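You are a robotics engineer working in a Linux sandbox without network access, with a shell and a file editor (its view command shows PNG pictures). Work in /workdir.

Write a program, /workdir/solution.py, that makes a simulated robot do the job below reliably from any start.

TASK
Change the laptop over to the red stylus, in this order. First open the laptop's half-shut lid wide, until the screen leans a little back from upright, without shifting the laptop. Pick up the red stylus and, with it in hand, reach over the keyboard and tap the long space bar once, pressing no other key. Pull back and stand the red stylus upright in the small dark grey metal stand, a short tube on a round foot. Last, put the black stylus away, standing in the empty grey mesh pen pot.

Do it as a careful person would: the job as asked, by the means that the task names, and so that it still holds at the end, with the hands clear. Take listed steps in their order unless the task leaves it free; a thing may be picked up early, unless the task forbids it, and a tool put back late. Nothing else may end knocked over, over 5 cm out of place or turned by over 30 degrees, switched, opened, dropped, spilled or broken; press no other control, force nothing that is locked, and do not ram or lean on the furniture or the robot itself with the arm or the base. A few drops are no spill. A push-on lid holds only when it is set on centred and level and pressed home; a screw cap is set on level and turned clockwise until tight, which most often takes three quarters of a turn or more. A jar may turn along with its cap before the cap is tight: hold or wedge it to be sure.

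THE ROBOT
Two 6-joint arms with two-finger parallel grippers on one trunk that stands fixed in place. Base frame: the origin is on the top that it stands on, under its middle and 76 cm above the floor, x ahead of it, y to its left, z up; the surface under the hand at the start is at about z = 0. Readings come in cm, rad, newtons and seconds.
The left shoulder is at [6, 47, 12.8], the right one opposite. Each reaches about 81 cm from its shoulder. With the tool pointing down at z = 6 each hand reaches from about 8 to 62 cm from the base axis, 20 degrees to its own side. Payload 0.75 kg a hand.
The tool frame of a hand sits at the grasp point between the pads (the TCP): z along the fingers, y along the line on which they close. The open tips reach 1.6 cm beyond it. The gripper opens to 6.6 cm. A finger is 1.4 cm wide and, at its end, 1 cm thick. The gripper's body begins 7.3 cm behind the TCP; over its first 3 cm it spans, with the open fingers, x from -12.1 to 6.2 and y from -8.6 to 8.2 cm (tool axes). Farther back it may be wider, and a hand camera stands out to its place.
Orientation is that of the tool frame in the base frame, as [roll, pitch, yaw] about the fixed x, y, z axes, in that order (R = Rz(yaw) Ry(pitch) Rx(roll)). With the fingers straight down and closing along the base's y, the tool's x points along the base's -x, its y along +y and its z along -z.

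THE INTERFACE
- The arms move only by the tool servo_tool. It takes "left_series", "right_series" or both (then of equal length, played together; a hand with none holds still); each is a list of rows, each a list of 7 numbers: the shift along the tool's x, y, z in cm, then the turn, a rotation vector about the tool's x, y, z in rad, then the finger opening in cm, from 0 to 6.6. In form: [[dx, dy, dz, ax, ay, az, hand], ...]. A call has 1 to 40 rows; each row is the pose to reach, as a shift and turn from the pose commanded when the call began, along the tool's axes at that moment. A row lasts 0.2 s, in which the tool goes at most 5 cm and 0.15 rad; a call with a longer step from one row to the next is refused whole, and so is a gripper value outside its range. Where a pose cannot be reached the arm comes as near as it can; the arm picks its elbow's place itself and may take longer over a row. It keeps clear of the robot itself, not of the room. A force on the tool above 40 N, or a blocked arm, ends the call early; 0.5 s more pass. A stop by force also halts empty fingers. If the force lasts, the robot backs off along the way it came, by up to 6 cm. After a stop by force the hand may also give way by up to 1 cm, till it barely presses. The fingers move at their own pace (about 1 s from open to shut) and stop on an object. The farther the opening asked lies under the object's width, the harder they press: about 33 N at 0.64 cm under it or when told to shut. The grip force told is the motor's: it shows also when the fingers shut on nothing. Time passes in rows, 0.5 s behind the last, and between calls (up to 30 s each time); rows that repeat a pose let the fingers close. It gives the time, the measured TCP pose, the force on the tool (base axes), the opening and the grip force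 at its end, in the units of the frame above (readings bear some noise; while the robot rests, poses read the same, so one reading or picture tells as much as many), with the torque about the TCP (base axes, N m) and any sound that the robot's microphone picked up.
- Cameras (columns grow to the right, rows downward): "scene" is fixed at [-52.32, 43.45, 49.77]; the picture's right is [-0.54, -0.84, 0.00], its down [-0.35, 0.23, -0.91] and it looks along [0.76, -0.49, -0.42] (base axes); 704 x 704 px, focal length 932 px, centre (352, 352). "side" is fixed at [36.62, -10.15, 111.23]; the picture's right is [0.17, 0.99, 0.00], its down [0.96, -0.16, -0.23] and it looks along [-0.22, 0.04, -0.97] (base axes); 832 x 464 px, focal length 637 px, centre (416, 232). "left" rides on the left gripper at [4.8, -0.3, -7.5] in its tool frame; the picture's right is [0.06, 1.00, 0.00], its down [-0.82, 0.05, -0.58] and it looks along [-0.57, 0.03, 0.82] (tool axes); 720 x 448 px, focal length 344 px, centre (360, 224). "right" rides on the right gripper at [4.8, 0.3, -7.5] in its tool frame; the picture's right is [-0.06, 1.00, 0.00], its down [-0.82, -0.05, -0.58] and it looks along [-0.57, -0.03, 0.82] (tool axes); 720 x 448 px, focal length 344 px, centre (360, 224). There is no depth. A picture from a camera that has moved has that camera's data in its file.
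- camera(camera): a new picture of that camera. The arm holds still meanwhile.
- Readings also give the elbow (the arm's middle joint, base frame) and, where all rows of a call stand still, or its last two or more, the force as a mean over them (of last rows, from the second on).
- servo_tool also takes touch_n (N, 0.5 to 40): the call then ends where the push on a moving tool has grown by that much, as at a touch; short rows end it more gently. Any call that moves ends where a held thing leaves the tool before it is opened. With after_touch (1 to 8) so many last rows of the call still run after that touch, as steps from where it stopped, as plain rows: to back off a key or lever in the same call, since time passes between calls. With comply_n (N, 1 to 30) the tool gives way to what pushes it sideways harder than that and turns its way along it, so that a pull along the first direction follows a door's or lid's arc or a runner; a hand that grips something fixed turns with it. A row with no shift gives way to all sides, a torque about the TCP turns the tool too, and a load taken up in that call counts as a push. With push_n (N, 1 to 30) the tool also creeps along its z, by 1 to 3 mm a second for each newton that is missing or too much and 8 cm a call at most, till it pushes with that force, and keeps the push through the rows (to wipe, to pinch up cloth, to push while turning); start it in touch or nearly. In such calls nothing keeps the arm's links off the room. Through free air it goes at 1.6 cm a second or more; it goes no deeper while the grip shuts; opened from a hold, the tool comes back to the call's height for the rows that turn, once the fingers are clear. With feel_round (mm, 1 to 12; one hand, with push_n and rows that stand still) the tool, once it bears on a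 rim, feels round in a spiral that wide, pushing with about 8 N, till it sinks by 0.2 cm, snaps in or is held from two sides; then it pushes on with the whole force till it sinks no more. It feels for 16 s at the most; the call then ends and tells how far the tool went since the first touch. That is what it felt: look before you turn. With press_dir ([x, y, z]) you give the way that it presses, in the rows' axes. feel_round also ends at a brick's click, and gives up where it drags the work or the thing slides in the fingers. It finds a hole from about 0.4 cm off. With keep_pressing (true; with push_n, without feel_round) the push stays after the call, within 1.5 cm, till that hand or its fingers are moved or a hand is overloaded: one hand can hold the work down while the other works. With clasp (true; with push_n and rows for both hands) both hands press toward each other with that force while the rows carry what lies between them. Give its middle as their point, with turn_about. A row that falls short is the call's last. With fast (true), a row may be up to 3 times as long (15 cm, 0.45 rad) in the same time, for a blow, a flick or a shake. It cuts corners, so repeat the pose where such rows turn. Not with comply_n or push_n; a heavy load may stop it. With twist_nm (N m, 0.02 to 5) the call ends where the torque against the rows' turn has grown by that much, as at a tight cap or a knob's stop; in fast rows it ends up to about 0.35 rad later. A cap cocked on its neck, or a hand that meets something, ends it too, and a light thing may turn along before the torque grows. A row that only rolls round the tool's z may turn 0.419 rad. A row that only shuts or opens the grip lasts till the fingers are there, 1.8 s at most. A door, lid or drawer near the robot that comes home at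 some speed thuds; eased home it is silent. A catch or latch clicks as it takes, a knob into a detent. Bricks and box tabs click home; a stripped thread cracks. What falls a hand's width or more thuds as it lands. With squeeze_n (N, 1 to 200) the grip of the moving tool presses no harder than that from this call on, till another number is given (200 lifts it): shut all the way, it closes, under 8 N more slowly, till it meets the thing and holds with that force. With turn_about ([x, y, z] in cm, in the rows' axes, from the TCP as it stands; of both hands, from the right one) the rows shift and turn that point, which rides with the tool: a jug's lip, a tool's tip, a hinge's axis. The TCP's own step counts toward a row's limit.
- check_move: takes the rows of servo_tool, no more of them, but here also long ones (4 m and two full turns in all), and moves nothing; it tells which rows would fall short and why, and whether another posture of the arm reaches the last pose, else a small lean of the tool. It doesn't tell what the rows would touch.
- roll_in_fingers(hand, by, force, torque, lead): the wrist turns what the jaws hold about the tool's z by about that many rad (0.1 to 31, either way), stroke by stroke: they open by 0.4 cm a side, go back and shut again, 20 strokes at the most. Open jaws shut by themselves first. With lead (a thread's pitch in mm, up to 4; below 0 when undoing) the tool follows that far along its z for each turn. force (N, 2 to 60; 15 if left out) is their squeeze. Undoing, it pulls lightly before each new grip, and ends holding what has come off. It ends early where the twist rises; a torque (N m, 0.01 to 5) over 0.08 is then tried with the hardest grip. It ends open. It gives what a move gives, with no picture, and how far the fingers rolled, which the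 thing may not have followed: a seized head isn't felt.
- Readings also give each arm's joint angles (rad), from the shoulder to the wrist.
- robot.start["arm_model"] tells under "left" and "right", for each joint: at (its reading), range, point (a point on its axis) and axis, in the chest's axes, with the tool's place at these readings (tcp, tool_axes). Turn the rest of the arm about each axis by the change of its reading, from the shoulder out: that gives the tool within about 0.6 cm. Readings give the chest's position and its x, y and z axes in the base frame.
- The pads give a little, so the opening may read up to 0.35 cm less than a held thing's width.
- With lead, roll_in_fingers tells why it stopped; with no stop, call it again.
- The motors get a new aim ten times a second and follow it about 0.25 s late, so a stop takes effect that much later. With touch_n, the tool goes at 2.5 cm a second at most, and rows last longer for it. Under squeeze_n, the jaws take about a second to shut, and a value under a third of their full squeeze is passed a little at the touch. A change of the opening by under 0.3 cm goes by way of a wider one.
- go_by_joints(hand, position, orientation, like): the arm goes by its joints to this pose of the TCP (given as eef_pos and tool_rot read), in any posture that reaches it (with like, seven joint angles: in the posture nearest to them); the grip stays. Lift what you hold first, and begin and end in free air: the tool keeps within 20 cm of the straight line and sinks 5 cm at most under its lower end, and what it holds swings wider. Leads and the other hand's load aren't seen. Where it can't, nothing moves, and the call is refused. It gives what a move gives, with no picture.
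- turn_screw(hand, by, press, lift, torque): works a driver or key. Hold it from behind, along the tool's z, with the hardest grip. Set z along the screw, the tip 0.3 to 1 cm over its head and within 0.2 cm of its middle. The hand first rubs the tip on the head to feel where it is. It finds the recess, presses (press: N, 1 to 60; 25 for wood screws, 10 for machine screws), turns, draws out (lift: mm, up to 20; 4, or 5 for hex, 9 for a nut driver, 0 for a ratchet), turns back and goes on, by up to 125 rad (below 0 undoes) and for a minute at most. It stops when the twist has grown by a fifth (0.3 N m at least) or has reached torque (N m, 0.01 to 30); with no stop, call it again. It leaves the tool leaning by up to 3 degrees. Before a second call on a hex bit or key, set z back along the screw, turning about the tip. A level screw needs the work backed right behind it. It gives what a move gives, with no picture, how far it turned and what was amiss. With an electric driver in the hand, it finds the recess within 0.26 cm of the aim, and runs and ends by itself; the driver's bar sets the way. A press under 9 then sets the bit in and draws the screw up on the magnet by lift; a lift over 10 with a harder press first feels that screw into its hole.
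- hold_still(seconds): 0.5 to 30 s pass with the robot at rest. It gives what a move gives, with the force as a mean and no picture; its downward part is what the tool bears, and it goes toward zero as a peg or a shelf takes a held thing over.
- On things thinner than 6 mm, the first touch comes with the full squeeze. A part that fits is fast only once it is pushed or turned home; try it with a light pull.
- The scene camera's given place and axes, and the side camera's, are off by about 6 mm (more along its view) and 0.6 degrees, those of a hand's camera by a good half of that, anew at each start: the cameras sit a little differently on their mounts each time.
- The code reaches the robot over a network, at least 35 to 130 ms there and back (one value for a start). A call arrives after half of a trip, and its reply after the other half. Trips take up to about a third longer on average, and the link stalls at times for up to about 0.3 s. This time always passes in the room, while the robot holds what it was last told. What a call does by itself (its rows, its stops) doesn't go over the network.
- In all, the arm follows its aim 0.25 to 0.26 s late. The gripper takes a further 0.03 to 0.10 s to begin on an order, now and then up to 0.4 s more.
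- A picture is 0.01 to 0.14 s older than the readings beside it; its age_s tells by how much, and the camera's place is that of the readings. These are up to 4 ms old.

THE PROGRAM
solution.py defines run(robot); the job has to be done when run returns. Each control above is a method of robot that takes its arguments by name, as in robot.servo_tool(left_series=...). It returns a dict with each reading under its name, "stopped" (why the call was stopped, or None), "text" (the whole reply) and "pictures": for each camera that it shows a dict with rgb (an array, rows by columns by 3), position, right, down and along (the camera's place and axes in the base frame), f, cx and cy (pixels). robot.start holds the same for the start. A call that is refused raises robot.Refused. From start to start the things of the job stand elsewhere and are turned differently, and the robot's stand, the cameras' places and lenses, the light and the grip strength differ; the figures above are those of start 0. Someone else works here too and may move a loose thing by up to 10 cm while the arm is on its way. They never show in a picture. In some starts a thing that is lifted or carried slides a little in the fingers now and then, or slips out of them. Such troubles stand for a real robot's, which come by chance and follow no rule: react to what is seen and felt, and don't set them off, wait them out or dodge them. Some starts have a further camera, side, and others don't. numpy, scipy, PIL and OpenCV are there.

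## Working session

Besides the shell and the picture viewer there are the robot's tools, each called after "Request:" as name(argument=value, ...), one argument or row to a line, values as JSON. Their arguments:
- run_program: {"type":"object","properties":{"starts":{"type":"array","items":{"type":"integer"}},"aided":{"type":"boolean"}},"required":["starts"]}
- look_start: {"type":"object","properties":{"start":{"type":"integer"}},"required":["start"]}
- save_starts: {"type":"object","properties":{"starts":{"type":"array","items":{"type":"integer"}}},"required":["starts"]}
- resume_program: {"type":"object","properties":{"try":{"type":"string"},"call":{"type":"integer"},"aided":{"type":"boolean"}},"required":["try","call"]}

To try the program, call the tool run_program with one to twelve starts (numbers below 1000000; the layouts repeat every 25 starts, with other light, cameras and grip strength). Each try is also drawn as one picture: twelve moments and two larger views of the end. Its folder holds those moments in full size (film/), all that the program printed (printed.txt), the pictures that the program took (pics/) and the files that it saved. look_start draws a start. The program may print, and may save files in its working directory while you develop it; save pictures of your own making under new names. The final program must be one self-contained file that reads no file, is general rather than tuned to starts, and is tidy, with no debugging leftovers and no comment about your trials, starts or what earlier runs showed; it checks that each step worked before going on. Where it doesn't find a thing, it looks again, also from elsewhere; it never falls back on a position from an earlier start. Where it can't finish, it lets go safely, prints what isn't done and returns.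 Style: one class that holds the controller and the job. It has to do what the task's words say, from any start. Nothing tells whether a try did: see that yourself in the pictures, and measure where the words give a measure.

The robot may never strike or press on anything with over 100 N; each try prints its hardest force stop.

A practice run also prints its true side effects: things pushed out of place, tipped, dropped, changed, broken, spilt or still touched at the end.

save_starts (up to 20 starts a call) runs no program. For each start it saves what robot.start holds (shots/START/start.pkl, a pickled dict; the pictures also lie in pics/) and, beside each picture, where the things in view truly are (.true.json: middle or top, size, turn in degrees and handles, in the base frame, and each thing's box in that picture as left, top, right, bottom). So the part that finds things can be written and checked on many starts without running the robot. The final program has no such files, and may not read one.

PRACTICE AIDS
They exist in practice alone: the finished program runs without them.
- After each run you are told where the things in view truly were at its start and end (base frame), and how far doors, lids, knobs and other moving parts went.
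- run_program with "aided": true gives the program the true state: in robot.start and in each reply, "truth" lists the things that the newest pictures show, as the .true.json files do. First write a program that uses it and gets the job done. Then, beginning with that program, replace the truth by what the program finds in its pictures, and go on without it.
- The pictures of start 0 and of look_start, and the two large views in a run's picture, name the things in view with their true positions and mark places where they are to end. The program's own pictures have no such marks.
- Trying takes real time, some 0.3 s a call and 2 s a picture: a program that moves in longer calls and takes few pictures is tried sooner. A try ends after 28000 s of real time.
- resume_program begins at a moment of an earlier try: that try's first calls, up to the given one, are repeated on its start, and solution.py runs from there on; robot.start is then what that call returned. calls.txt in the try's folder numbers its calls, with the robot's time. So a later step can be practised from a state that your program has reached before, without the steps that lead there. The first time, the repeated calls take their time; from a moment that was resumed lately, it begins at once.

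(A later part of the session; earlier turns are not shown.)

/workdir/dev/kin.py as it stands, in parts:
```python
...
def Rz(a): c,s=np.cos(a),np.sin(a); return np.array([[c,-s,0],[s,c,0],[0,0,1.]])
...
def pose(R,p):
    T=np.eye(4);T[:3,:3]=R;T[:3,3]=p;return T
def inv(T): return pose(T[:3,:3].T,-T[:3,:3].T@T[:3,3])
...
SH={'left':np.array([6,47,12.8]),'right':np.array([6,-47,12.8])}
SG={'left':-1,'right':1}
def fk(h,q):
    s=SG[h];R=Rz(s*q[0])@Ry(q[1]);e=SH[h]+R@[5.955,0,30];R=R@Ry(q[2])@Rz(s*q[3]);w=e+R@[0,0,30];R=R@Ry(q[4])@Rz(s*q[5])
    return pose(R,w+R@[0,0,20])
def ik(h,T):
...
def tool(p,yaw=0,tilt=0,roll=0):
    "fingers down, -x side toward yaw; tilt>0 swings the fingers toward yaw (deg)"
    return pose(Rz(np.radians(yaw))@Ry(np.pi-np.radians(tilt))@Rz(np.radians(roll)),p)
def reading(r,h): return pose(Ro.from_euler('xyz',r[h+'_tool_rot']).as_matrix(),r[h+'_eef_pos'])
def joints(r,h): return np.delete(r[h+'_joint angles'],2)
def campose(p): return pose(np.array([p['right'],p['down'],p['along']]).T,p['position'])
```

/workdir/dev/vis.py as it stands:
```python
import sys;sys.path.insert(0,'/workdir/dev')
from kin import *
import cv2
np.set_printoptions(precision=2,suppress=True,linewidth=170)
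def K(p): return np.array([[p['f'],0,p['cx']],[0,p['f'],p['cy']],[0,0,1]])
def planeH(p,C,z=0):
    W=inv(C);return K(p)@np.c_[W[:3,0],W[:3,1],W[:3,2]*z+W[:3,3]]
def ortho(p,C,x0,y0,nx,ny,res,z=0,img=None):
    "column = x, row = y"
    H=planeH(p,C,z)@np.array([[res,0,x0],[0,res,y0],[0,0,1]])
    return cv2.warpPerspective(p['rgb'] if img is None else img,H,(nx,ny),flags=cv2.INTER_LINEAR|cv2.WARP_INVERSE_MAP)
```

View /tmp/a.png

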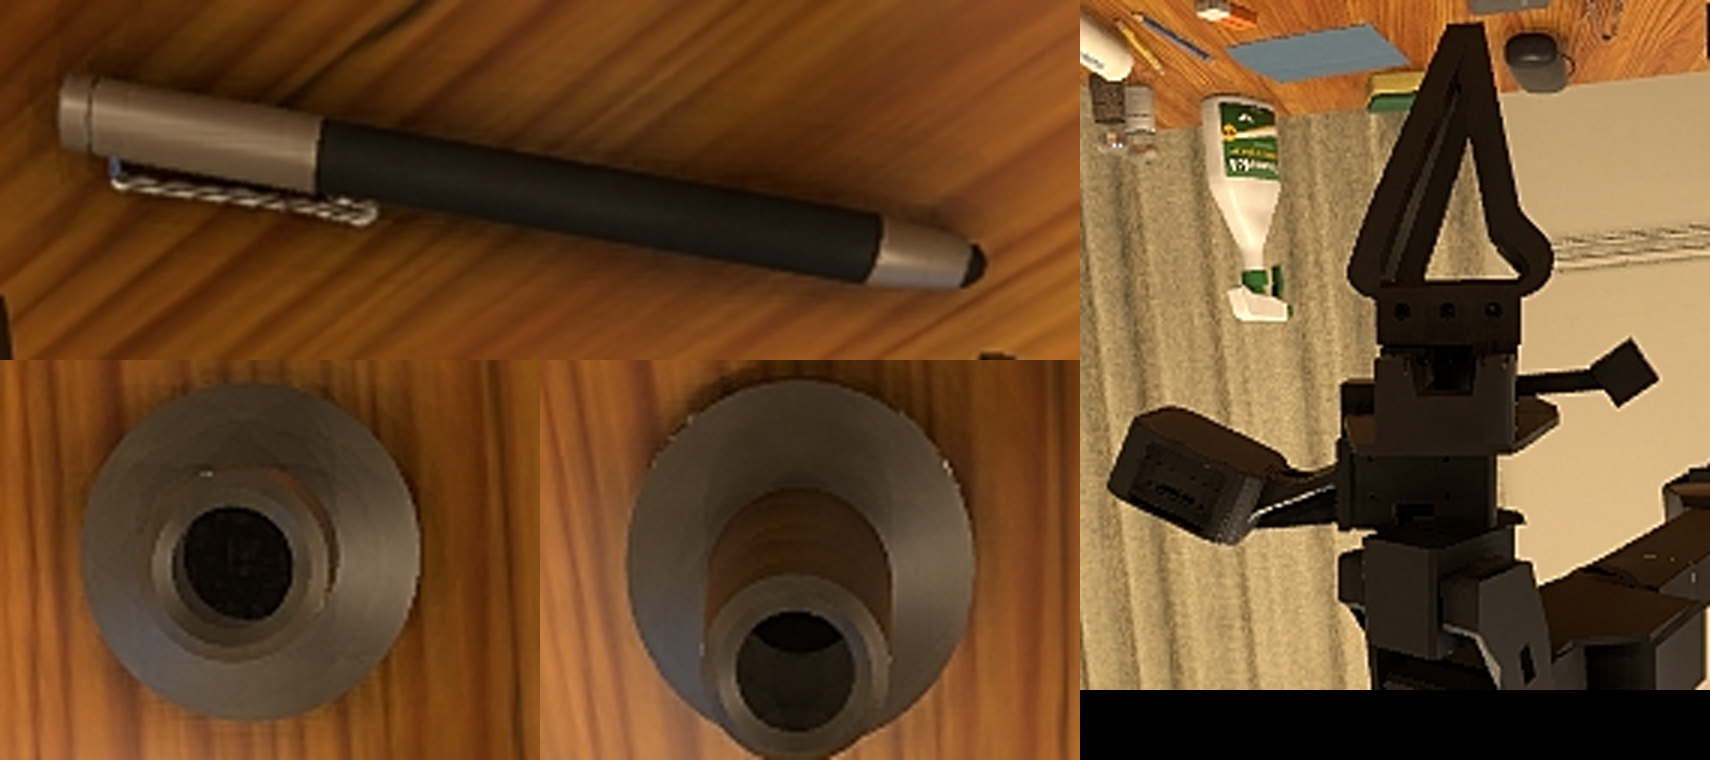

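```bash
cd /workdir; cat > dev/ba0.py <<'E'
from vis import *
from scipy.optimize import least_squares
from scipy.sparse import lil_matrix
run=sys.argv[1]
L=[l for l in pickle.load(open(f'runs/{run}/log.pkl','rb'))][:32]
st=pickle.load(open('shots/%s/start.pkl'%run.split('start')[1],'rb'))
RES=0.1;X0,Y0,NX,NY=-15,-60,850,1200
def wood(rgb):
    f=cv2.GaussianBlur(rgb,(0,0),1).astype(np.float32)+2
    m=(f[...,2]/f[...,0]<0.42)&(f[...,1]/f[...,0]<0.7)&(f[...,1]/f[...,0]>0.28)&(f[...,0]>55)
    return cv2.morphologyEx(m.astype(np.uint8),cv2.MORPH_CLOSE,np.ones((3,3),np.uint8))
sift=cv2.SIFT_create(3000,contrastThreshold=0.015,edgeThreshold=20)
F=[]
for l in L:
    p=l['pic'];C=campose(p);m=wood(p['rgb'])
    g=np.log(p['rgb'][...,:2].astype(np.float32).sum(2)+10)
    o=ortho(p,C,X0,Y0,NX,NY,RES,img=g);om=ortho(p,C,X0,Y0,NX,NY,RES,img=m)
    yy,xx=np.mgrid[:NY,:NX];P=np.dstack([X0+xx*RES,Y0+yy*RES,0*xx])-C[:3,3]
    d=P@C[:3,2];om[(d<1)|(np.linalg.norm(P,axis=2)>2.5*C[2,3])]=0
    om=cv2.erode(om,np.ones((5,5),np.uint8));w=om.astype(np.float32)
    hp=(o-cv2.GaussianBlur(o*w,(0,0),12)/(cv2.GaussianBlur(w,(0,0),12)+1e-3))*w
    u=np.clip(128+hp*500,0,255).astype(np.uint8)
    kp=sift.detect(u,cv2.erode(om,np.ones((9,9),np.uint8)))
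    seen={}
    for k in kp: k.angle=0;seen[k.pt]=k
    kp,de=sift.compute(u,list(seen.values()))
    xy=np.array([k.pt for k in kp]).reshape(-1,2)*RES+[X0,Y0]
    uv=np.c_[xy,np.ones(len(xy))]@planeH(p,C).T;uv=uv[:,:2]/uv[:,2:]
    F.append((xy,uv,de,u))
print([len(f[0]) for f in F])
M=[]
for i in range(len(L)):
  for j in range(i):
    a,b=F[i],F[j]
    if len(a[0])<10 or len(b[0])<10: continue
    D=(a[2]**2).sum(1)[:,None]+(b[2]**2).sum(1)[None]-2*a[2]@b[2].T
    from scipy.spatial.distance import cdist
    D[cdist(a[0],b[0])>8]=1e9
    o=np.argpartition(D,1,axis=1)[:,:2];d=np.take_along_axis(D,o,1);ok=(d[:,0]<0.6*d[:,1])&(d[:,0]<1e5)
    ia=np.where(ok)[0];ib=o[ok,0]
    if len(ia)<12: continue
    H,inl=cv2.findHomography(a[0][ia],b[0][ib],cv2.RANSAC,0.2)
    if H is None: continue
    inl=inl.ravel()>0
    if inl.sum()>=15: M.append((i,j,a[1][ia[inl]][:60],b[1][ib[inl]][:60],inl.sum()))
print(len(M),[sum(m[4] for m in M if i in m[:2]) for i in range(len(L))])
C0=[campose(l['pic']) for l in L]
def poses(x): return [C@pose(Ro.from_rotvec(v[:3]).as_matrix(),v[3:]) for C,v in zip(C0,x.reshape(-1,6))]
def gnd(p,C,uv,z=0):
    r=np.c_[(uv-[p['cx'],p['cy']])/p['f'],np.ones(len(uv))]@C[:3,:3].T
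    return C[:3,3]+r*((z-C[2,3])/r[:,2:])
def res(x):
    Cs=poses(x);r=[]
    for i,j,a,b,n in M:
        r.append(((gnd(L[i]['pic'],Cs[i],a)-gnd(L[j]['pic'],Cs[j],b))[:,:2]/0.05*(C0[i][2,3]+C0[j][2,3])/(Cs[i][2,3]+Cs[j][2,3])).ravel())
    return np.r_[np.concatenate(r),(x.reshape(-1,6)/[.1,.1,.1,1,1,1]).ravel()]
n=sum(2*len(m[2]) for m in M);S=lil_matrix((n+6*len(L),6*len(L)));k=0
for i,j,a,b,_ in M: S[k:k+2*len(a),6*i:6*i+6]=1;S[k:k+2*len(a),6*j:6*j+6]=1;k+=2*len(a)
for i in range(6*len(L)):S[k+i,i]=1
x=np.zeros(6*len(L))
from scipy.optimize._numdiff import approx_derivative,group_columns
S=S.tocsr();g=group_columns(S)
for it in range(25):
    r=res(x);J=approx_derivative(res,x,method='2-point',sparsity=(S,g));w=np.r_[1/(1+(r[:n]/max(2,50*.6**it))**2),np.ones(6*len(L))]
    Jw=J.multiply(w[:,None]).tocsr();x-=np.linalg.solve((J.T@Jw).toarray(),Jw.T@r)
print('med',np.median(abs(res(x)[:n]))*0.05)
Cs=poses(x)
for i,(l,C,c0) in enumerate(zip(L,Cs,C0)):
    T=reading(l['r'],l['hand']);Tt=C@inv(c0)@T;d=inv(T)@Tt
    print(i,l['hand'][0],'tool rot',np.degrees(Ro.from_matrix(d[:3,:3]).as_rotvec()),'tool pos',d[:3,3],'base rot',np.degrees(T[:3,:3]@Ro.from_matrix(d[:3,:3]).as_rotvec()),'base pos',Tt[:3,3]-T[:3,3],joints(l['r'],l['hand']))
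pickle.dump(Cs,open(f'runs/{run}/ba.pkl','wb'))
acc=np.zeros((NY,NX,3));ww=np.zeros((NY,NX,1))+1e-9
for l,C in zip(L,Cs):
    p=l['pic'];m=np.ones((448,720),np.float32);cv2.fillPoly(m,[np.array([[0,170],[250,125],[260,200],[170,448],[0,448]]),np.array([[720,170],[460,125],[455,200],[550,448],[720,448]])],0)
    yy,xx=np.mgrid[:NY,:NX];P=np.dstack([X0+xx*RES,Y0+yy*RES,0*xx])-C[:3,3];d=np.linalg.norm(P,axis=2)
    w=(ortho(p,C,X0,Y0,NX,NY,RES,img=m)*(P@C[:3,2]>1)*(C[2,3]/d)**6*(20/d)**2)[...,None]
    acc+=w*ortho(p,C,X0,Y0,NX,NY,RES);ww+=w
cv2.imwrite('/tmp/mos.png',np.transpose((acc/ww)[:,:,::-1],(1,0,2)).astype(np.uint8))
E
time python3 dev/ba0.py 004_start26 | cut -c1-150 | awk 'NR<4||NR%2==0'; python3 dev/ba0.py 004_start1
```

```text
[2225, 2064, 2029, 2172, 2078, 2284, 2224, 2118, 1459, 694, 555, 1277, 1194, 869, 2255, 1898, 2263, 2159, 2315, 2019, 2102, 2182, 2204, 2170, 2019, 17
400 [np.int64(4240), np.int64(4292), np.int64(3959), np.int64(5707), np.int64(4825), np.int64(3596), np.int64(4765), np.int64(4347), np.int64(2262), n
med 0.018262426874835293
0 l tool rot [ 3.23  3.6  -0.53] tool pos [ 0.99 -0.72 -0.53] base rot [-3.22  3.58  0.64] base pos [-0.98 -0.74  0.53] [ 0.95 -0.21  1.48 -0.    1.9 
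2 l tool rot [ 3.81 -2.82 -0.58] tool pos [ 0.07 -0.37 -0.45] base rot [-2.85  3.78  0.64] base pos [-0.36  0.06  0.45] [ 1.09 -0.13  1.38  0.    1.9 
4 l tool rot [ 0.39 -5.06 -0.91] tool pos [ 0.12  0.19 -0.4 ] base rot [-3.3   3.83  1.02] base pos [ 0.22 -0.06  0.4 ] [ 1.04  0.08  1.25 -0.    1.84
6 l tool rot [ 4.18  3.19 -0.06] tool pos [ 0.88 -0.86 -0.95] base rot [-3.73  3.17  1.9 ] base pos [-0.39 -0.88  1.23] [ 0.78 -0.12  1.62  0.32  1.96
8 l tool rot [-1.75  4.52 -4.22] tool pos [ 1.19 -0.21 -0.67] base rot [-1.87  4.32  4.37] base pos [-0.69 -1.    0.65] [ 1.25 -0.04  2.02  0.    1.19
10 l tool rot [-4.79  3.36 -2.7 ] tool pos [ 0.89  0.36 -0.2 ] base rot [-0.4   4.28  4.8 ] base pos [-0.87 -0.36 -0.28] [ 1.59  0.31  1.77 -0.35  1.4
12 l tool rot [ 1.38 -4.51 -4.25] tool pos [ 0.06  0.09 -0.52] base rot [-2.2   4.03  4.39] base pos [ 0.11 -0.03  0.52] [ 1.25 -0.04  2.03 -0.    1.1
14 l tool rot [ 3.4   0.1  -4.67] tool pos [ 0.53 -0.37 -0.39] base rot [-2.5   4.54  2.56] base pos [-0.64  0.38  0.1 ] [ 1.2  -0.34  1.97 -0.09  1.0
16 l tool rot [ 3.32  3.56 -0.84] tool pos [ 1.26 -1.08 -0.49] base rot [-3.33  3.55  0.89] base pos [-1.25 -1.09  0.49] [ 0.93 -0.65  1.97 -0.    1.8
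18 r tool rot [-0.68 -1.04  2.54] tool pos [-0.47  0.33  0.56] base rot [ 0.65 -1.07 -2.53] base pos [ 0.46  0.32 -0.57] [ 0.94 -0.23  1.49  0.    1.9
20 r tool rot [ 1.25 -1.51  2.51] tool pos [-0.26 -0.3   0.53] base rot [ 1.49 -1.29 -2.5 ] base pos [ 0.3   0.25 -0.53] [ 1.09 -0.13  1.38 -0.    1.9
22 r tool rot [ 2.02 -0.53  2.46] tool pos [ 0.1  -0.33  0.52] base rot [ 1.78 -1.08 -2.46] base pos [ 0.3   0.15 -0.53] [ 1.04  0.08  1.25 -0.    1.8
24 r tool rot [ 0.03 -1.56  2.55] tool pos [-0.44 -0.05  0.43] base rot [ 1.04 -1.21 -2.52] base pos [ 0.35  0.26 -0.45] [ 1.16  0.    1.7  -0.    1.4
26 r tool rot [ 0.92 -1.49  2.58] tool pos [-0.45 -0.21  0.49] base rot [ 1.47 -2.11 -1.76] base pos [ 0.21  0.14 -0.66] [ 1.31  0.33  1.6  -0.13  1.7
28 r tool rot [-0.64 -1.09  2.51] tool pos [-0.21  0.03  0.29] base rot [ 1.8   0.06 -2.15] base pos [ 0.2   0.21 -0.22] [ 1.48  0.37  1.74 -0.31  0.8
30 r tool rot [ 0.72 -1.72  2.49] tool pos [-0.16 -0.19  0.28] base rot [ 1.97 -0.03 -2.4 ] base pos [ 0.32  0.16 -0.12] [ 0.97 -0.12  1.82  0.07  0.7
[2294, 2081, 2095, 2203, 2102, 2310, 2216, 2084, 1475, 690, 463, 1189, 1205, 798, 2166, 1586, 2295, 2205, 2241, 1910, 1945, 2135, 2091, 2137, 1958, 1586, 715, 956, 348, 1427, 1966, 0]
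356 [np.int64(3011), np.int64(2463), np.int64(2667), np.int64(4609), np.int64(3545), np.int64(2921), np.int64(3957), np.int64(2831), np.int64(1671), np.int64(864), np.int64(710), np.int64(1911), np.int64(1849), np.int64(1816), np.int64(2468), np.int64(2490), np.int64(2242), np.int64(2158), np.int64(1068), np.int64(638), np.int64(1581), np.int64(3057), np.int64(2656), np.int64(2337), np.int64(2544), np.int64(3221), np.int64(988), np.int64(1814), np.int64(363), np.int64(382), np.int64(1036), 0]
med 0.01845940441310629
0 l tool rot [ 3.69  3.59 -2.3 ] tool pos [ 0.57 -0.51 -0.2 ] base rot [-3.66  3.53  2.45] base pos [-0.57 -0.52  0.2 ] [ 0.94 -0.21  1.48  0.    1.9   0.94]
1 l tool rot [ 5.12  0.7  -2.31] tool pos [ 0.19 -0.96 -0.2 ] base rot [-3.14  4.06  2.4 ] base pos [-0.81 -0.56  0.19] [ 1.09 -0.13  1.39  0.    1.9   0.31]
2 l tool rot [ 4.22 -3.01 -2.34] tool pos [-0.44 -1.06 -0.21] base rot [-3.02  4.17  2.41] base pos [-1.06 -0.45  0.2 ] [ 1.09 -0.13  1.39 -0.    1.9  -0.47]
3 l tool rot [ 4.8  -2.97 -1.36] tool pos [-0.26 -0.99  0.11] base rot [-2.98  4.01  2.96] base pos [-0.98 -0.21 -0.19] [ 1.1   0.01  1.37 -0.17  2.07 -0.52]
4 l tool rot [ 0.71 -5.24 -2.63] tool pos [-0.61 -0.53 -0.21] base rot [-3.18  4.16  2.73] base pos [-0.8  -0.06  0.21] [ 1.04  0.08  1.25 -0.    1.84 -1.32]
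5 l tool rot [-4.17 -3.84 -2.54] tool pos [-0.79 -0.08 -0.25] base rot [-3.65  3.74  3.36] base pos [-0.73  0.07  0.39] [ 0.88  0.02  1.42  0.13  1.84 -2.23]
6 l tool rot [ 5.22  3.25 -1.62] tool pos [ 0.6  -0.72 -0.34] base rot [-4.    3.19  3.78] base pos [-0.4  -0.72  0.55] [ 0.78 -0.12  1.62  0.32  1.96  0.85]
7 l tool rot [ 5.2   1.14 -4.55] tool pos [ 0.02 -0.87 -0.14] base rot [-2.89  4.45  4.58] base pos [-0.63 -0.6   0.14] [ 1.16 -0.03  1.7  -0.    1.48  0.38]
8 l tool rot [-1.46  4.57 -5.97] tool pos [0.43 0.02 0.05] base rot [-2.14  4.07  6.13] base pos [-0.31 -0.29 -0.06] [ 1.24 -0.04  2.02  0.    1.2   2.03]
9 l tool rot [-1.2   4.03 -6.96] tool pos [ 0.24 -0.08  0.11] base rot [-2.    3.66  6.98] base pos [-0.12 -0.23 -0.11] [1.25 0.03 2.13 0.   0.99 2.03]
10 l tool rot [-5.09  3.36 -4.31] tool pos [0.18 0.48 0.51] base rot [-0.76  3.88  6.34] base pos [-0.28  0.41 -0.53] [ 1.59  0.31  1.77 -0.35  1.47  2.48]
11 l tool rot [ 4.78  1.48 -6.02] tool pos [ 0.04 -0.94  0.01] base rot [-2.3   4.23  6.17] base pos [-0.69 -0.63 -0.02] [ 1.25 -0.04  2.02 -0.    1.19  0.47]
12 l tool rot [ 1.75 -4.78 -5.97] tool pos [-0.95 -0.61  0.02] base rot [-2.12  4.43  6.12] base pos [-1.1  -0.24 -0.02] [ 1.25 -0.04  2.02 -0.    1.19 -1.1 ]
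13 l tool rot [-3.6  -4.59 -5.75] tool pos [-0.98  0.45 -0.45] base rot [-3.29  2.91  6.91] base pos [-0.11 -0.78  0.85] [ 0.74 -0.07  2.23  0.58  1.12 -1.91]
14 l tool rot [ 3.19 -0.07 -6.28] tool pos [-0.22 -0.68 -0.15] base rot [-2.93  4.92  4.09] base pos [-0.53 -0.45  0.23] [ 1.2  -0.34  1.97 -0.09  1.03  0.17]
15 l tool rot [ 2.02  4.55 -4.47] tool pos [ 0.24 -0.31  0.1 ] base rot [-2.72  4.5   4.13] base pos [-0.22 -0.3  -0.14] [ 1.22  0.04  1.57 -0.16  1.48  1.23]
16 l tool rot [ 3.78  3.58 -2.61] tool pos [ 1.13 -0.89 -0.11] base rot [-3.77  3.55  2.65] base pos [-1.13 -0.89  0.1 ] [ 0.93 -0.66  1.97 -0.    1.84  0.93]
17 l tool rot [ 5.28 -0.67 -2.21] tool pos [ 0.23 -1.03 -0.17] base rot [-4.9   2.02  2.26] base pos [-0.71 -0.78  0.17] [ 0.57 -0.39  1.63 -0.    1.91  0.04]
18 r tool rot [-1.19 -0.8   1.08] tool pos [-1.12  0.25 -0.2 ] base rot [ 1.18 -0.82 -1.08] base pos [1.12 0.25 0.19] [ 0.94 -0.24  1.49  0.    1.9   0.94]
19 r tool rot [-0.47 -1.32  1.11] tool pos [-0.66 -0.19 -0.21] base rot [ 1.25 -0.63 -1.11] base pos [0.61 0.33 0.2 ] [ 1.09 -0.13  1.38  0.    1.9   0.31]
20 r tool rot [ 0.64 -1.27  1.06] tool pos [-0.1  -0.35 -0.2 ] base rot [ 1.27 -0.66 -1.06] base pos [0.35 0.1  0.2 ] [ 1.09 -0.13  1.38 -0.    1.9  -0.48]
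21 r tool rot [ 1.15 -1.21  1.18] tool pos [-0.13 -0.44  0.01] base rot [ 1.2  -1.5  -0.72] base pos [ 0.44  0.11 -0.05] [ 1.1   0.01  1.37 -0.17  2.08 -0.53]
22 r tool rot [ 1.37 -0.4   1.04] tool pos [ 0.24 -0.19 -0.15] base rot [ 1.24 -0.7  -1.04] base pos [ 0.31 -0.03  0.15] [ 1.04  0.08  1.24 -0.    1.83 -1.32]
23 r tool rot [-0.51 -0.82  1.18] tool pos [-0.98  0.39 -0.36] base rot [-0.03 -0.82 -1.28] base pos [ 1.04  0.39 -0.09] [0.78 0.1  1.34 0.33 2.   0.87]
24 r tool rot [-0.48 -1.33  1.1 ] tool pos [-0.61 -0.03 -0.04] base rot [ 1.26 -0.64 -1.1 ] base pos [0.46 0.4  0.02] [1.15 0.   1.7  0.   1.48 0.37]
25 r tool rot [ 0.51 -1.35  1.08] tool pos [-0.13 -0.12  0.02] base rot [ 1.33 -0.55 -1.08] base pos [ 0.13  0.13 -0.02] [ 1.24 -0.    1.9   0.    1.27 -0.33]
26 r tool rot [ 1.02 -1.32  1.34] tool pos [-0.21 -0.13  0.29] base rot [ 1.32 -1.56 -0.64] base pos [ 0.13  0.04 -0.36] [ 1.31  0.33  1.6  -0.13  1.73 -0.25]
27 r tool rot [-0.78 -1.18  1.1 ] tool pos [-0.34  0.31  0.01] base rot [ 1.36 -0.37 -1.1 ] base pos [ 0.05  0.45 -0.02] [1.33 0.4  1.4  0.   1.36 0.59]
28 r tool rot [-1.57 -0.86  1.15] tool pos [-0.17  0.4  -0.02] base rot [ 1.96  0.57 -0.58] base pos [-0.15  0.4   0.06] [ 1.47  0.37  1.74 -0.31  0.84  0.93]
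29 r tool rot [-0.23 -1.37  1.16] tool pos [-1.23  0.29 -0.09] base rot [ 0.87 -1.08 -1.16] base pos [0.92 0.87 0.07] [ 0.73  0.45  1.04 -0.    1.66  0.2 ]
30 r tool rot [-0.7  -1.4   1.39] tool pos [-0.8  -0.07 -0.08] base rot [ 1.91  0.51 -0.68] base pos [0.36 0.46 0.55] [ 0.97 -0.12  1.82  0.07  0.79 -0.1 ]
31 r tool rot [ 0.  0. -0.] tool pos [-0. -0. -0.] base rot [-0. -0. -0.] base pos [ 0. -0.  0.] [ 0.68 -0.23  2.34  1.76  0.89 -2.09]
real	3m46.211s
user	4m9.149s
sys	0m4.835s
```

View /tmp/mos.png

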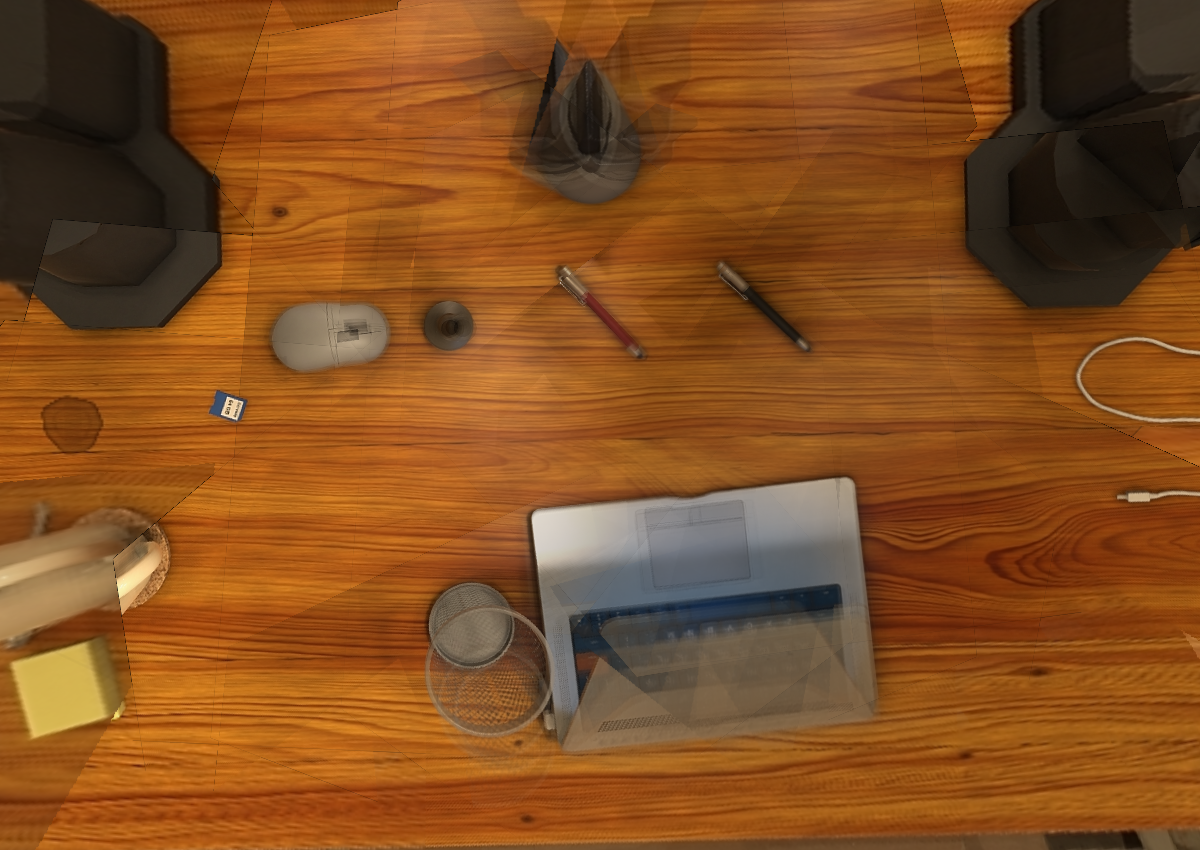

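```bash
cd /workdir; cat > dev/fit0.py <<'E'
from vis import *
from scipy.optimize import least_squares
for run in ('004_start1','004_start26'):
  L=pickle.load(open(f'runs/{run}/log.pkl','rb'))[:31];Cs=pickle.load(open(f'runs/{run}/ba.pkl','rb'))[:31]
  def se(v): return pose(Ro.from_rotvec(v[:3]).as_matrix(),v[3:6])
  D=[]
  for l,C in zip(L,Cs):
    h=l['hand'];T=reading(l['r'],h);q=min(ik(h,T),key=lambda q:np.linalg.norm(q-joints(l['r'],h)))
    D.append((h,q,inv(T)@campose(l['pic']),C))
  for mode in ('off','off+sag','off+sag+base','tool'):
    def res(x,pr=1):
      r=[]
      for h,q,X,C in D:
        p=x[4:].reshape(2,-1)[int(h=='right')]
        a=q[1]+q[2];T=fk(h,q);rad=np.array([np.cos(SG[h]*q[0]),np.sin(SG[h]*q[0]),0])
        t5=(T[:3,2]@rad); t3=np.sin(a)+0.3*t5; t1=np.sin(q[1]+.2)*1.6+t3
        sag=np.array([0,p[12]*t1,p[13]*t3,0,p[14]*t5,0])*('sag' in mode)
        B=se(np.r_[p[15:18],0,0,0])*1 if 'base' in mode else np.eye(4)
        Tt=pose(np.eye(3),SH[h]+p[18:21]*('base' in mode))@B@pose(np.eye(3),-SH[h])@fk(h,q+p[:6]*(mode!='tool')+sag)@se(p[6:12])@X
        G=pose(Rz(x[0]),[x[1],x[2],0]);Cw=G@pose(C[:3,:3],C[:3,3]*(1+x[3]))
        d=inv(Tt)@Cw;r+=[Ro.from_matrix(d[:3,:3]).as_rotvec()/0.004,d[:3,3]/0.1]
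      sg=np.r_[[.1]*6,[.02]*3,[.5]*3,[.03]*3,[.03]*3,[1]*3]
      return np.r_[np.concatenate(r),(x[4:].reshape(2,-1)/sg).ravel()] if pr else np.array(r).reshape(-1,6)*[.23,.23,.23,.1,.1,.1]
    s=least_squares(res,np.zeros(46));e=res(s.x,0)
    print(run,mode,'rms',np.sqrt((e**2).mean(0)),'gauge',s.x[:4]*[57.3,1,1,100])
    if mode!='tool':
      for p in s.x[4:].reshape(2,-1): print('    dq',np.degrees(p[:6]),'tool',np.degrees(p[6:9]),p[9:12],'sag',np.degrees(p[12:15]),'base',np.degrees(p[15:18]),p[18:])
E
python3 dev/fit0.py
```

```text
004_start1 off rms [0.06 0.06 0.06 0.03 0.05 0.03] gauge [-1.1   0.02  0.49 -1.28]
    dq [-2.   -0.34  0.36  5.25 -0.6   0.86] tool [ 0.14 -0.15 -0.03] [-0.29 -0.29  0.37] sag [-0. -0. -0.] base [-0. -0. -0.] [ 0. -0.  0.]
    dq [ 0.16 -0.39  0.77 -0.01 -1.77  2.27] tool [ 0.02 -0.02  0.09] [-0.25  0.35  0.15] sag [0. 0. 0.] base [0. 0. 0.] [0. 0. 0.]
004_start1 off+sag rms [0.06 0.06 0.06 0.03 0.05 0.03] gauge [-1.12  0.    0.47 -1.24]
    dq [-1.98 -0.33  0.19  5.25 -0.6   0.87] tool [ 0.14 -0.15 -0.03] [-0.29 -0.29  0.36] sag [ 0.01  0.14 -0.06] base [0. 0. 0.] [ 0. -0. -0.]
    dq [ 0.15 -0.61  0.98 -0.01 -1.78  2.28] tool [ 0.02 -0.02  0.09] [-0.25  0.35  0.14] sag [ 0.11 -0.14  0.02] base [0. 0. 0.] [0. 0. 0.]
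004_start1 off+sag+base rms [0.03 0.03 0.03 0.02 0.02 0.02] gauge [-1.17 -0.08  0.56 -0.93]
    dq [-1.69  0.13  0.18  5.27 -0.49  0.96] tool [ 0.11 -0.11 -0.04] [-0.28 -0.29  0.27] sag [ 0.05 -0.05 -0.04] base [-0.38 -0.24  0.15] [ 0.04  0.2  -0.07]
    dq [ 0.23 -0.05  0.25  0.01 -1.41  2.42] tool [0.02 0.01 0.1 ] [-0.22  0.37  0.04] sag [ 0.04 -0.19 -0.02] base [ 0.06 -0.04  0.02] [-0.04 -0.2  -0.17]
004_start1 tool rms [2.63 2.42 1.46 0.19 0.2  0.21] gauge [-1.89 -0.18  0.73 -0.96]
004_start26 off rms [0.06 0.06 0.06 0.03 0.04 0.03] gauge [ 0.13 -0.28  0.11  0.47]
    dq [-1.87 -0.31  0.27  5.16 -0.52  0.5 ] tool [-0.23 -0.08 -0.02] [ 0.66  0.01 -0.56] sag [-0.  0.  0.] base [-0. -0.  0.] [-0.  0. -0.]
    dq [-0.04 -0.34  0.7  -0.05 -1.83  2.27] tool [ 0.55 -0.19  0.09] [-0.03  0.06  0.2 ] sag [0. 0. 0.] base [0. 0. 0.] [0. 0. 0.]
004_start26 off+sag rms [0.06 0.06 0.06 0.03 0.04 0.03] gauge [ 0.13 -0.31  0.09  0.51]
    dq [-1.83 -0.42  0.1   5.16 -0.52  0.54] tool [-0.24 -0.07 -0.02] [ 0.66  0.   -0.57] sag [ 0.09  0.19 -0.02] base [-0.  0. -0.] [ 0.  0. -0.]
    dq [-0.03 -0.55  0.66 -0.05 -1.85  2.28] tool [ 0.55 -0.19  0.09] [-0.04  0.06  0.19] sag [ 0.1   0.12 -0.08] base [0. 0. 0.] [0. 0. 0.]
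004_start26 off+sag+base rms [0.03 0.03 0.03 0.02 0.02 0.02] gauge [ 0.06 -0.4   0.15  0.77]
    dq [-1.58  0.05 -0.01  5.22 -0.48  0.58] tool [-0.25 -0.04 -0.02] [ 0.68  0.   -0.58] sag [0.09 0.11 0.01] base [-0.29 -0.24  0.14] [0.03 0.18 0.04]
    dq [ 0.05 -0.09  0.08 -0.01 -1.48  2.41] tool [ 0.55 -0.16  0.1 ] [-0.    0.07  0.06] sag [ 0.04  0.01 -0.13] base [ 0.06 -0.07  0.  ] [-0.03 -0.18 -0.23]
004_start26 tool rms [2.57 2.38 1.44 0.19 0.2  0.22] gauge [-0.69 -0.52  0.37  0.72]
```

```bash
cd /workdir
cat > dev/t2.py <<'E'
def run(robot):
    log=[];hy=[]
    def go(h,T,k=0):
        q=ik(h,T)
        if not q: print('no ik',h,T[:3,3]);return None
        try: r=robot.go_by_joints(hand=h,position=T[:3,3].tolist(),orientation=Ro.from_matrix(T[:3,:3]).as_euler('xyz').tolist(),like=np.insert(q[k],2,0).tolist())
        except robot.Refused as e: print('refused',h,T[:3,3],e);return None
        if r['stopped']: print(r['stopped'])
        r=robot.hold_still(seconds=0.5)
        return r
    def shot(h,T,cams=None):
        r=go(h,T)
        if r is None: return
        for c in cams or [h]:
            p=robot.camera(camera=c)
            log.append(dict(hand=h,cam=c,T=T,r={k:v for k,v in r.items() if k not in('text','pictures')},pic=p['pictures'][c],truth=p.get('truth')))
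    def mir(h,p,y,t,r=0): 
        s=-SG[h];return tool([p[0],s*p[1],p[2]],s*y,t,s*r)
    go('right',mir('right',[28,40,33],-20,0))
    for h in ('left','right'):
        for p,y,t in [([28,26,34],0,-20),([24,24,33],-90,-15),([24,14,32],-20,-22),([24,20,30],-170,-10),([24,8,26],-70,5),([40,16,32],-30,-10),([18,26,22],40,-15),([30,20,28],-40,20),
            ([25,0,20],100,-55),([25,0,20],135,-55),([22,15,18],70,-55),([22,15,18],170,-55),([30,-10,22],95,-55),([20,10,24],-60,45),([22,20,22],-110,-40)]:
            shot(h,mir(h,p,y,t))
        for T in (mir(h,[25,0,20],100,-55),mir(h,[20,15,15],-50,35)):
            r=go(h,T);q0=ik(h,T)[0];cur=T
            if r is None: continue
            for k in [0,1,2,3,4,5,6,5,4,3,2,1,0,-1,-2,-3,-4,-5,-6,-5,-4,-3,-2,-1,0,0,8,-8,0]:
                q=q0+k*np.array([.004,.008,-.006,.006,.006,.006]);N=fk(h,q);d=inv(cur)@N;cur=N
                row=np.r_[d[:3,3],Ro.from_matrix(d[:3,:3]).as_rotvec(),6.6]
                n=int(max(np.linalg.norm(row[:3])/2,np.linalg.norm(row[3:6])/.05))+1
                r=robot.servo_tool(**{h+'_series':[np.r_[row[:6]*(i+1)/n,6.6].tolist() for i in range(n)]})
                hy.append((h,q,reading(r,h),joints(r,h),r[h+'_ft_force']))
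        go(h,mir(h,[28,40,33],-20,0))
    for y in (0,-90,180):
        go('left',tool([25,14,22],y,0))
        shot('right',tool([25,-16,24],90,65),['right'])
    pickle.dump(log,open('log.pkl','wb'));pickle.dump(hy,open('hy.pkl','wb'))
E
cat dev/kin.py dev/t2.py > solution.py
```

```text
(no output)
```

Request:
run_program(
  starts=[9,17,24],
)

```text
start 9: the program ran to its end; ended at 229 s after 223 calls; force stops 0; side effects: none; picture: runs/005_start9/film.png
truly, at the start (base frame, cm): laptop lid middle [42.2, 15.2, 7.8], turned to 35.0 degrees (shut 0.0, open 105.0); stylus middle [12.0, 9.5, 0.5], turned 64.0 degrees; space bar middle [39.5, 17.3, 1.1], slid to -0.0 (shut 0.0, open 0.1); stylus stand top [9.4, -10.2, 0.8], turned -141.0 degrees; stylus middle [16.8, 38.5, 0.5], turned 21.0 degrees; pens top [34.6, -13.6, 0.4], turned -74.0 degrees; mug middle [33.0, -41.0, 5.3], turned 115.0 degrees; coaster middle [33.8, -42.6, 0.3], turned -90.0 degrees; teaspoon middle [35.0, -50.5, 0.7], turned -6.0 degrees; trackpad middle [33.5, 14.4, 0.8], slid to -0.0 (shut 0.0, open 0.1); fn key middle [38.8, 24.9, 1.1], slid to -0.0 (shut 0.0, open 0.1); left alt key middle [39.0, 23.0, 1.1], slid to -0.0 (shut 0.0, open 0.1); left ctrl key middle [38.6, 27.3, 1.1], slid to -0.0 (shut 0.0, open 0.1); letter z key middle [40.9, 23.7, 1.1], slid to -0.0 (shut 0.0, open 0.1); left shift key middle [40.6, 26.8, 1.1], slid to -0.0 (shut 0.0, open 0.1); letter x key middle [41.0, 21.8, 1.1], slid to -0.0 (shut 0.0, open 0.1)
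truly, at the end (base frame, cm): laptop lid middle [42.2, 15.2, 7.8], turned to 35.0 degrees (shut 0.0, open 105.0); stylus middle [12.0, 9.5, 0.5], turned 64.0 degrees; space bar middle [39.5, 17.3, 1.1], slid to -0.0 (shut 0.0, open 0.1); stylus stand top [9.4, -10.2, 0.8], turned -141.0 degrees; stylus middle [16.8, 38.5, 0.5], turned 21.0 degrees; pens top [34.6, -13.6, 0.4], turned -74.0 degrees; trackpad middle [33.5, 14.4, 0.8], slid to -0.0 (shut 0.0, open 0.1); pen pot middle [34.6, -13.6, 4.9], turned -74.0 degrees; right alt key middle [40.0, 11.6, 1.1], slid to -0.0 (shut 0.0, open 0.1); menu key middle [40.1, 9.8, 1.1], slid to -0.0 (shut 0.0, open 0.1); left alt key middle [39.0, 23.0, 1.1], slid to -0.0 (shut 0.0, open 0.1); letter b key middle [41.5, 16.1, 1.1], slid to -0.0 (shut 0.0, open 0.1); right ctrl key middle [40.3, 7.9, 1.1], slid to -0.0 (shut 0.0, open 0.1); letter n key middle [41.7, 14.2, 1.1], slid to -0.0 (shut 0.0, open 0.1); letter v key middle [41.4, 18.0, 1.1], slid to -0.0 (shut 0.0, open 0.1); laptop middle [40.0, 15.0, 0.7], turned -85.0 degrees
truly, parts that move: laptop lid turns from 0 (shut) to 105 (open) degrees: 35 at the start, 35 to 35 on the way, 35 at the end; space bar slides from 0 (shut) to 1 (open) mm: -0 at the start, -0 to -0 on the way, -0 at the end; trackpad slides from 0 (shut) to 1 (open) mm: -0 at the start, -0 to -0 on the way, -0 at the end; fn key slides from 0 (shut) to 1 (open) mm: -0 at the start, -0 to -0 on the way, -0 at the end; left alt key slides from 0 (shut) to 1 (open) mm: -0 at the start, -0 to -0 on the way, -0 at the end; left ctrl key slides from 0 (shut) to 1 (open) mm: -0 at the start, -0 to -0 on the way, -0 at the end; letter z key slides from 0 (shut) to 1 (open) mm: -0 at the start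, -0 to -0 on the way, -0 at the end; left shift key slides from 0 (shut) to 1 (open) mm: -0 at the start, -0 to -0 on the way, -0 at the end
no ik left [24. 14. 32.]
no ik left [40. 16. 32.]
no ik right [ 24. -14.  32.]
no ik right [ 40. -16.  32.]

start 17: the program ran to its end; ended at 220 s after 221 calls; force stops 0; side effects: none; picture: runs/005_start17/film.png
truly, at the start (base frame, cm): laptop lid middle [52.2, 10.2, 7.8], turned to 35.0 degrees (shut 0.0, open 105.0); stylus middle [18.4, 1.1, 0.5], turned 33.0 degrees; space bar middle [49.5, 12.3, 1.1], slid to -0.0 (shut 0.0, open 0.1); stylus stand top [29.1, -8.0, 0.8], turned -51.0 degrees; stylus middle [20.0, 20.6, 0.5], turned 72.0 degrees; pens top [49.3, -25.2, 0.4], turned -34.0 degrees; stylus stand middle [29.1, -8.0, 2.5], turned -51.0 degrees; computer mouse middle [22.5, -26.0, 1.9], turned 6.0 degrees; trackpad middle [43.5, 9.4, 0.8], slid to -0.0 (shut 0.0, open 0.1); left ctrl key middle [48.6, 22.3, 1.1], slid to -0.0 (shut 0.0, open 0.1); fn key middle [48.8, 19.9, 1.1], slid to -0.0 (shut 0.0, open 0.1); left alt key middle [49.0, 18.0, 1.1], slid to -0.0 (shut 0.0, open 0.1); pen pot middle [49.3, -25.2, 4.9], turned -34.0 degrees; right arrow key middle [50.3, -2.9, 1.1], slid to -0.0 (shut 0.0, open 0.1); laptop middle [50.0, 10.0, 0.7], turned -85.0 degrees; right alt key middle [50.0, 6.6, 1.1], slid to -0.0 (shut 0.0, open 0.1)
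truly, at the end (base frame, cm): laptop lid middle [52.2, 10.2, 7.8], turned to 35.0 degrees (shut 0.0, open 105.0); stylus middle [18.4, 1.1, 0.5], turned 33.0 degrees; space bar middle [49.5, 12.3, 1.1], slid to -0.0 (shut 0.0, open 0.1); stylus stand top [29.1, -8.0, 0.8], turned -51.0 degrees; stylus middle [20.0, 20.6, 0.5], turned 72.0 degrees; pens top [49.3, -25.2, 0.4], turned -34.0 degrees; stylus stand middle [29.1, -8.0, 2.5], turned -51.0 degrees; computer mouse middle [22.5, -26.0, 1.9], turned 6.0 degrees; trackpad middle [43.5, 9.4, 0.8], slid to -0.0 (shut 0.0, open 0.1); memory card middle [29.2, -36.5, 0.1], turned -20.0 degrees; left alt key middle [49.0, 18.0, 1.1], slid to -0.0 (shut 0.0, open 0.1); fn key middle [48.8, 19.9, 1.1], slid to -0.0 (shut 0.0, open 0.1); left ctrl key middle [48.6, 22.3, 1.1], slid to -0.0 (shut 0.0, open 0.1); pen pot middle [49.3, -25.2, 4.9], turned -34.0 degrees; letter x key middle [51.0, 16.8, 1.1], slid to -0.0 (shut 0.0, open 0.1); letter z key middle [50.9, 18.7, 1.1], slid to -0.0 (shut 0.0, open 0.1)
truly, parts that move: laptop lid turns from 0 (shut) to 105 (open) degrees: 35 at the start, 35 to 35 on the way, 35 at the end; space bar slides from 0 (shut) to 1 (open) mm: -0 at the start, -0 to -0 on the way, -0 at the end; trackpad slides from 0 (shut) to 1 (open) mm: -0 at the start, -0 to -0 on the way, -0 at the end; left ctrl key slides from 0 (shut) to 1 (open) mm: -0 at the start, -0 to -0 on the way, -0 at the end; fn key slides from 0 (shut) to 1 (open) mm: -0 at the start, -0 to -0 on the way, -0 at the end; left alt key slides from 0 (shut) to 1 (open) mm: -0 at the start, -0 to -0 on the way, -0 at the end; right arrow key slides from 0 (shut) to 1 (open) mm: -0 at the start, -0 to -0 on the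 way, -0 at the end; right alt key slides from 0 (shut) to 1 (open) mm: -0 at the start, -0 to -0 on the way, -0 at the end
no ik left [24. 14. 32.]
no ik left [40. 16. 32.]
no ik right [ 24. -14.  32.]
no ik right [ 40. -16.  32.]
refused right [ 22. -15.  18.] it found no way there; nothing moved

start 24: the program ran to its end; ended at 218 s after 221 calls; force stops 0; side effects: none; picture: runs/005_start24/film.png
truly, at the start (base frame, cm): laptop lid middle [52.2, 10.2, 7.8], turned to 35.0 degrees (shut 0.0, open 105.0); stylus middle [22.2, 6.5, 0.5], turned 180.0 degrees; space bar middle [49.5, 12.3, 1.1], slid to -0.0 (shut 0.0, open 0.1); stylus stand top [18.1, -4.2, 0.8], turned 50.0 degrees; stylus middle [24.7, 26.6, 0.5], turned -42.0 degrees; pens top [48.4, -31.5, 0.4], turned -106.0 degrees; stylus stand middle [18.1, -4.2, 2.5], turned 50.0 degrees; computer mouse middle [22.5, -26.0, 1.9], turned 6.0 degrees; trackpad middle [43.5, 9.4, 0.8], slid to -0.0 (shut 0.0, open 0.1); left ctrl key middle [48.6, 22.3, 1.1], slid to -0.0 (shut 0.0, open 0.1); fn key middle [48.8, 19.9, 1.1], slid to -0.0 (shut 0.0, open 0.1); left alt key middle [49.0, 18.0, 1.1], slid to -0.0 (shut 0.0, open 0.1); left shift key middle [50.6, 21.8, 1.1], slid to -0.0 (shut 0.0, open 0.1); letter z key middle [50.9, 18.7, 1.1], slid to -0.0 (shut 0.0, open 0.1); letter x key middle [51.0, 16.8, 1.1], slid to -0.0 (shut 0.0, open 0.1); letter c key middle [51.2, 14.9, 1.1], slid to -0.0 (shut 0.0, open 0.1)
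truly, at the end (base frame, cm): laptop lid middle [52.2, 10.2, 7.8], turned to 35.0 degrees (shut 0.0, open 105.0); stylus middle [22.2, 6.5, 0.5], turned 180.0 degrees; space bar middle [49.5, 12.3, 1.1], slid to -0.0 (shut 0.0, open 0.1); stylus stand top [18.1, -4.2, 0.8], turned 50.0 degrees; stylus middle [24.7, 26.6, 0.5], turned -42.0 degrees; pens top [48.4, -31.5, 0.4], turned -106.0 degrees; computer mouse middle [22.5, -26.0, 1.9], turned 6.0 degrees; stylus stand middle [18.1, -4.2, 2.5], turned 50.0 degrees; trackpad middle [43.5, 9.4, 0.8], slid to -0.0 (shut 0.0, open 0.1); left alt key middle [49.0, 18.0, 1.1], slid to -0.0 (shut 0.0, open 0.1); fn key middle [48.8, 19.9, 1.1], slid to -0.0 (shut 0.0, open 0.1); left ctrl key middle [48.6, 22.3, 1.1], slid to -0.0 (shut 0.0, open 0.1); right alt key middle [50.0, 6.6, 1.1], slid to -0.0 (shut 0.0, open 0.1); letter x key middle [51.0, 16.8, 1.1], slid to -0.0 (shut 0.0, open 0.1); letter c key middle [51.2, 14.9, 1.1], slid to -0.0 (shut 0.0, open 0.1); letter z key middle [50.9, 18.7, 1.1], slid to -0.0 (shut 0.0, open 0.1)
truly, parts that move: laptop lid turns from 0 (shut) to 105 (open) degrees: 35 at the start, 35 to 35 on the way, 35 at the end; space bar slides from 0 (shut) to 1 (open) mm: -0 at the start, -0 to -0 on the way, -0 at the end; trackpad slides from 0 (shut) to 1 (open) mm: -0 at the start, -0 to -0 on the way, -0 at the end; left ctrl key slides from 0 (shut) to 1 (open) mm: -0 at the start, -0 to -0 on the way, -0 at the end; fn key slides from 0 (shut) to 1 (open) mm: -0 at the start, -0 to -0 on the way, -0 at the end; left alt key slides from 0 (shut) to 1 (open) mm: -0 at the start, -0 to -0 on the way, -0 at the end; left shift key slides from 0 (shut) to 1 (open) mm: -0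 at the start, -0 to -0 on the way, -0 at the end; letter z key slides from 0 (shut) to 1 (open) mm: -0 at the start, -0 to -0 on the way, -0 at the end
no ik left [24. 14. 32.]
no ik left [40. 16. 32.]
no ik right [ 24. -14.  32.]
no ik right [ 40. -16.  32.]
refused right [ 22. -15.  18.] it found no way there; nothing moved
```

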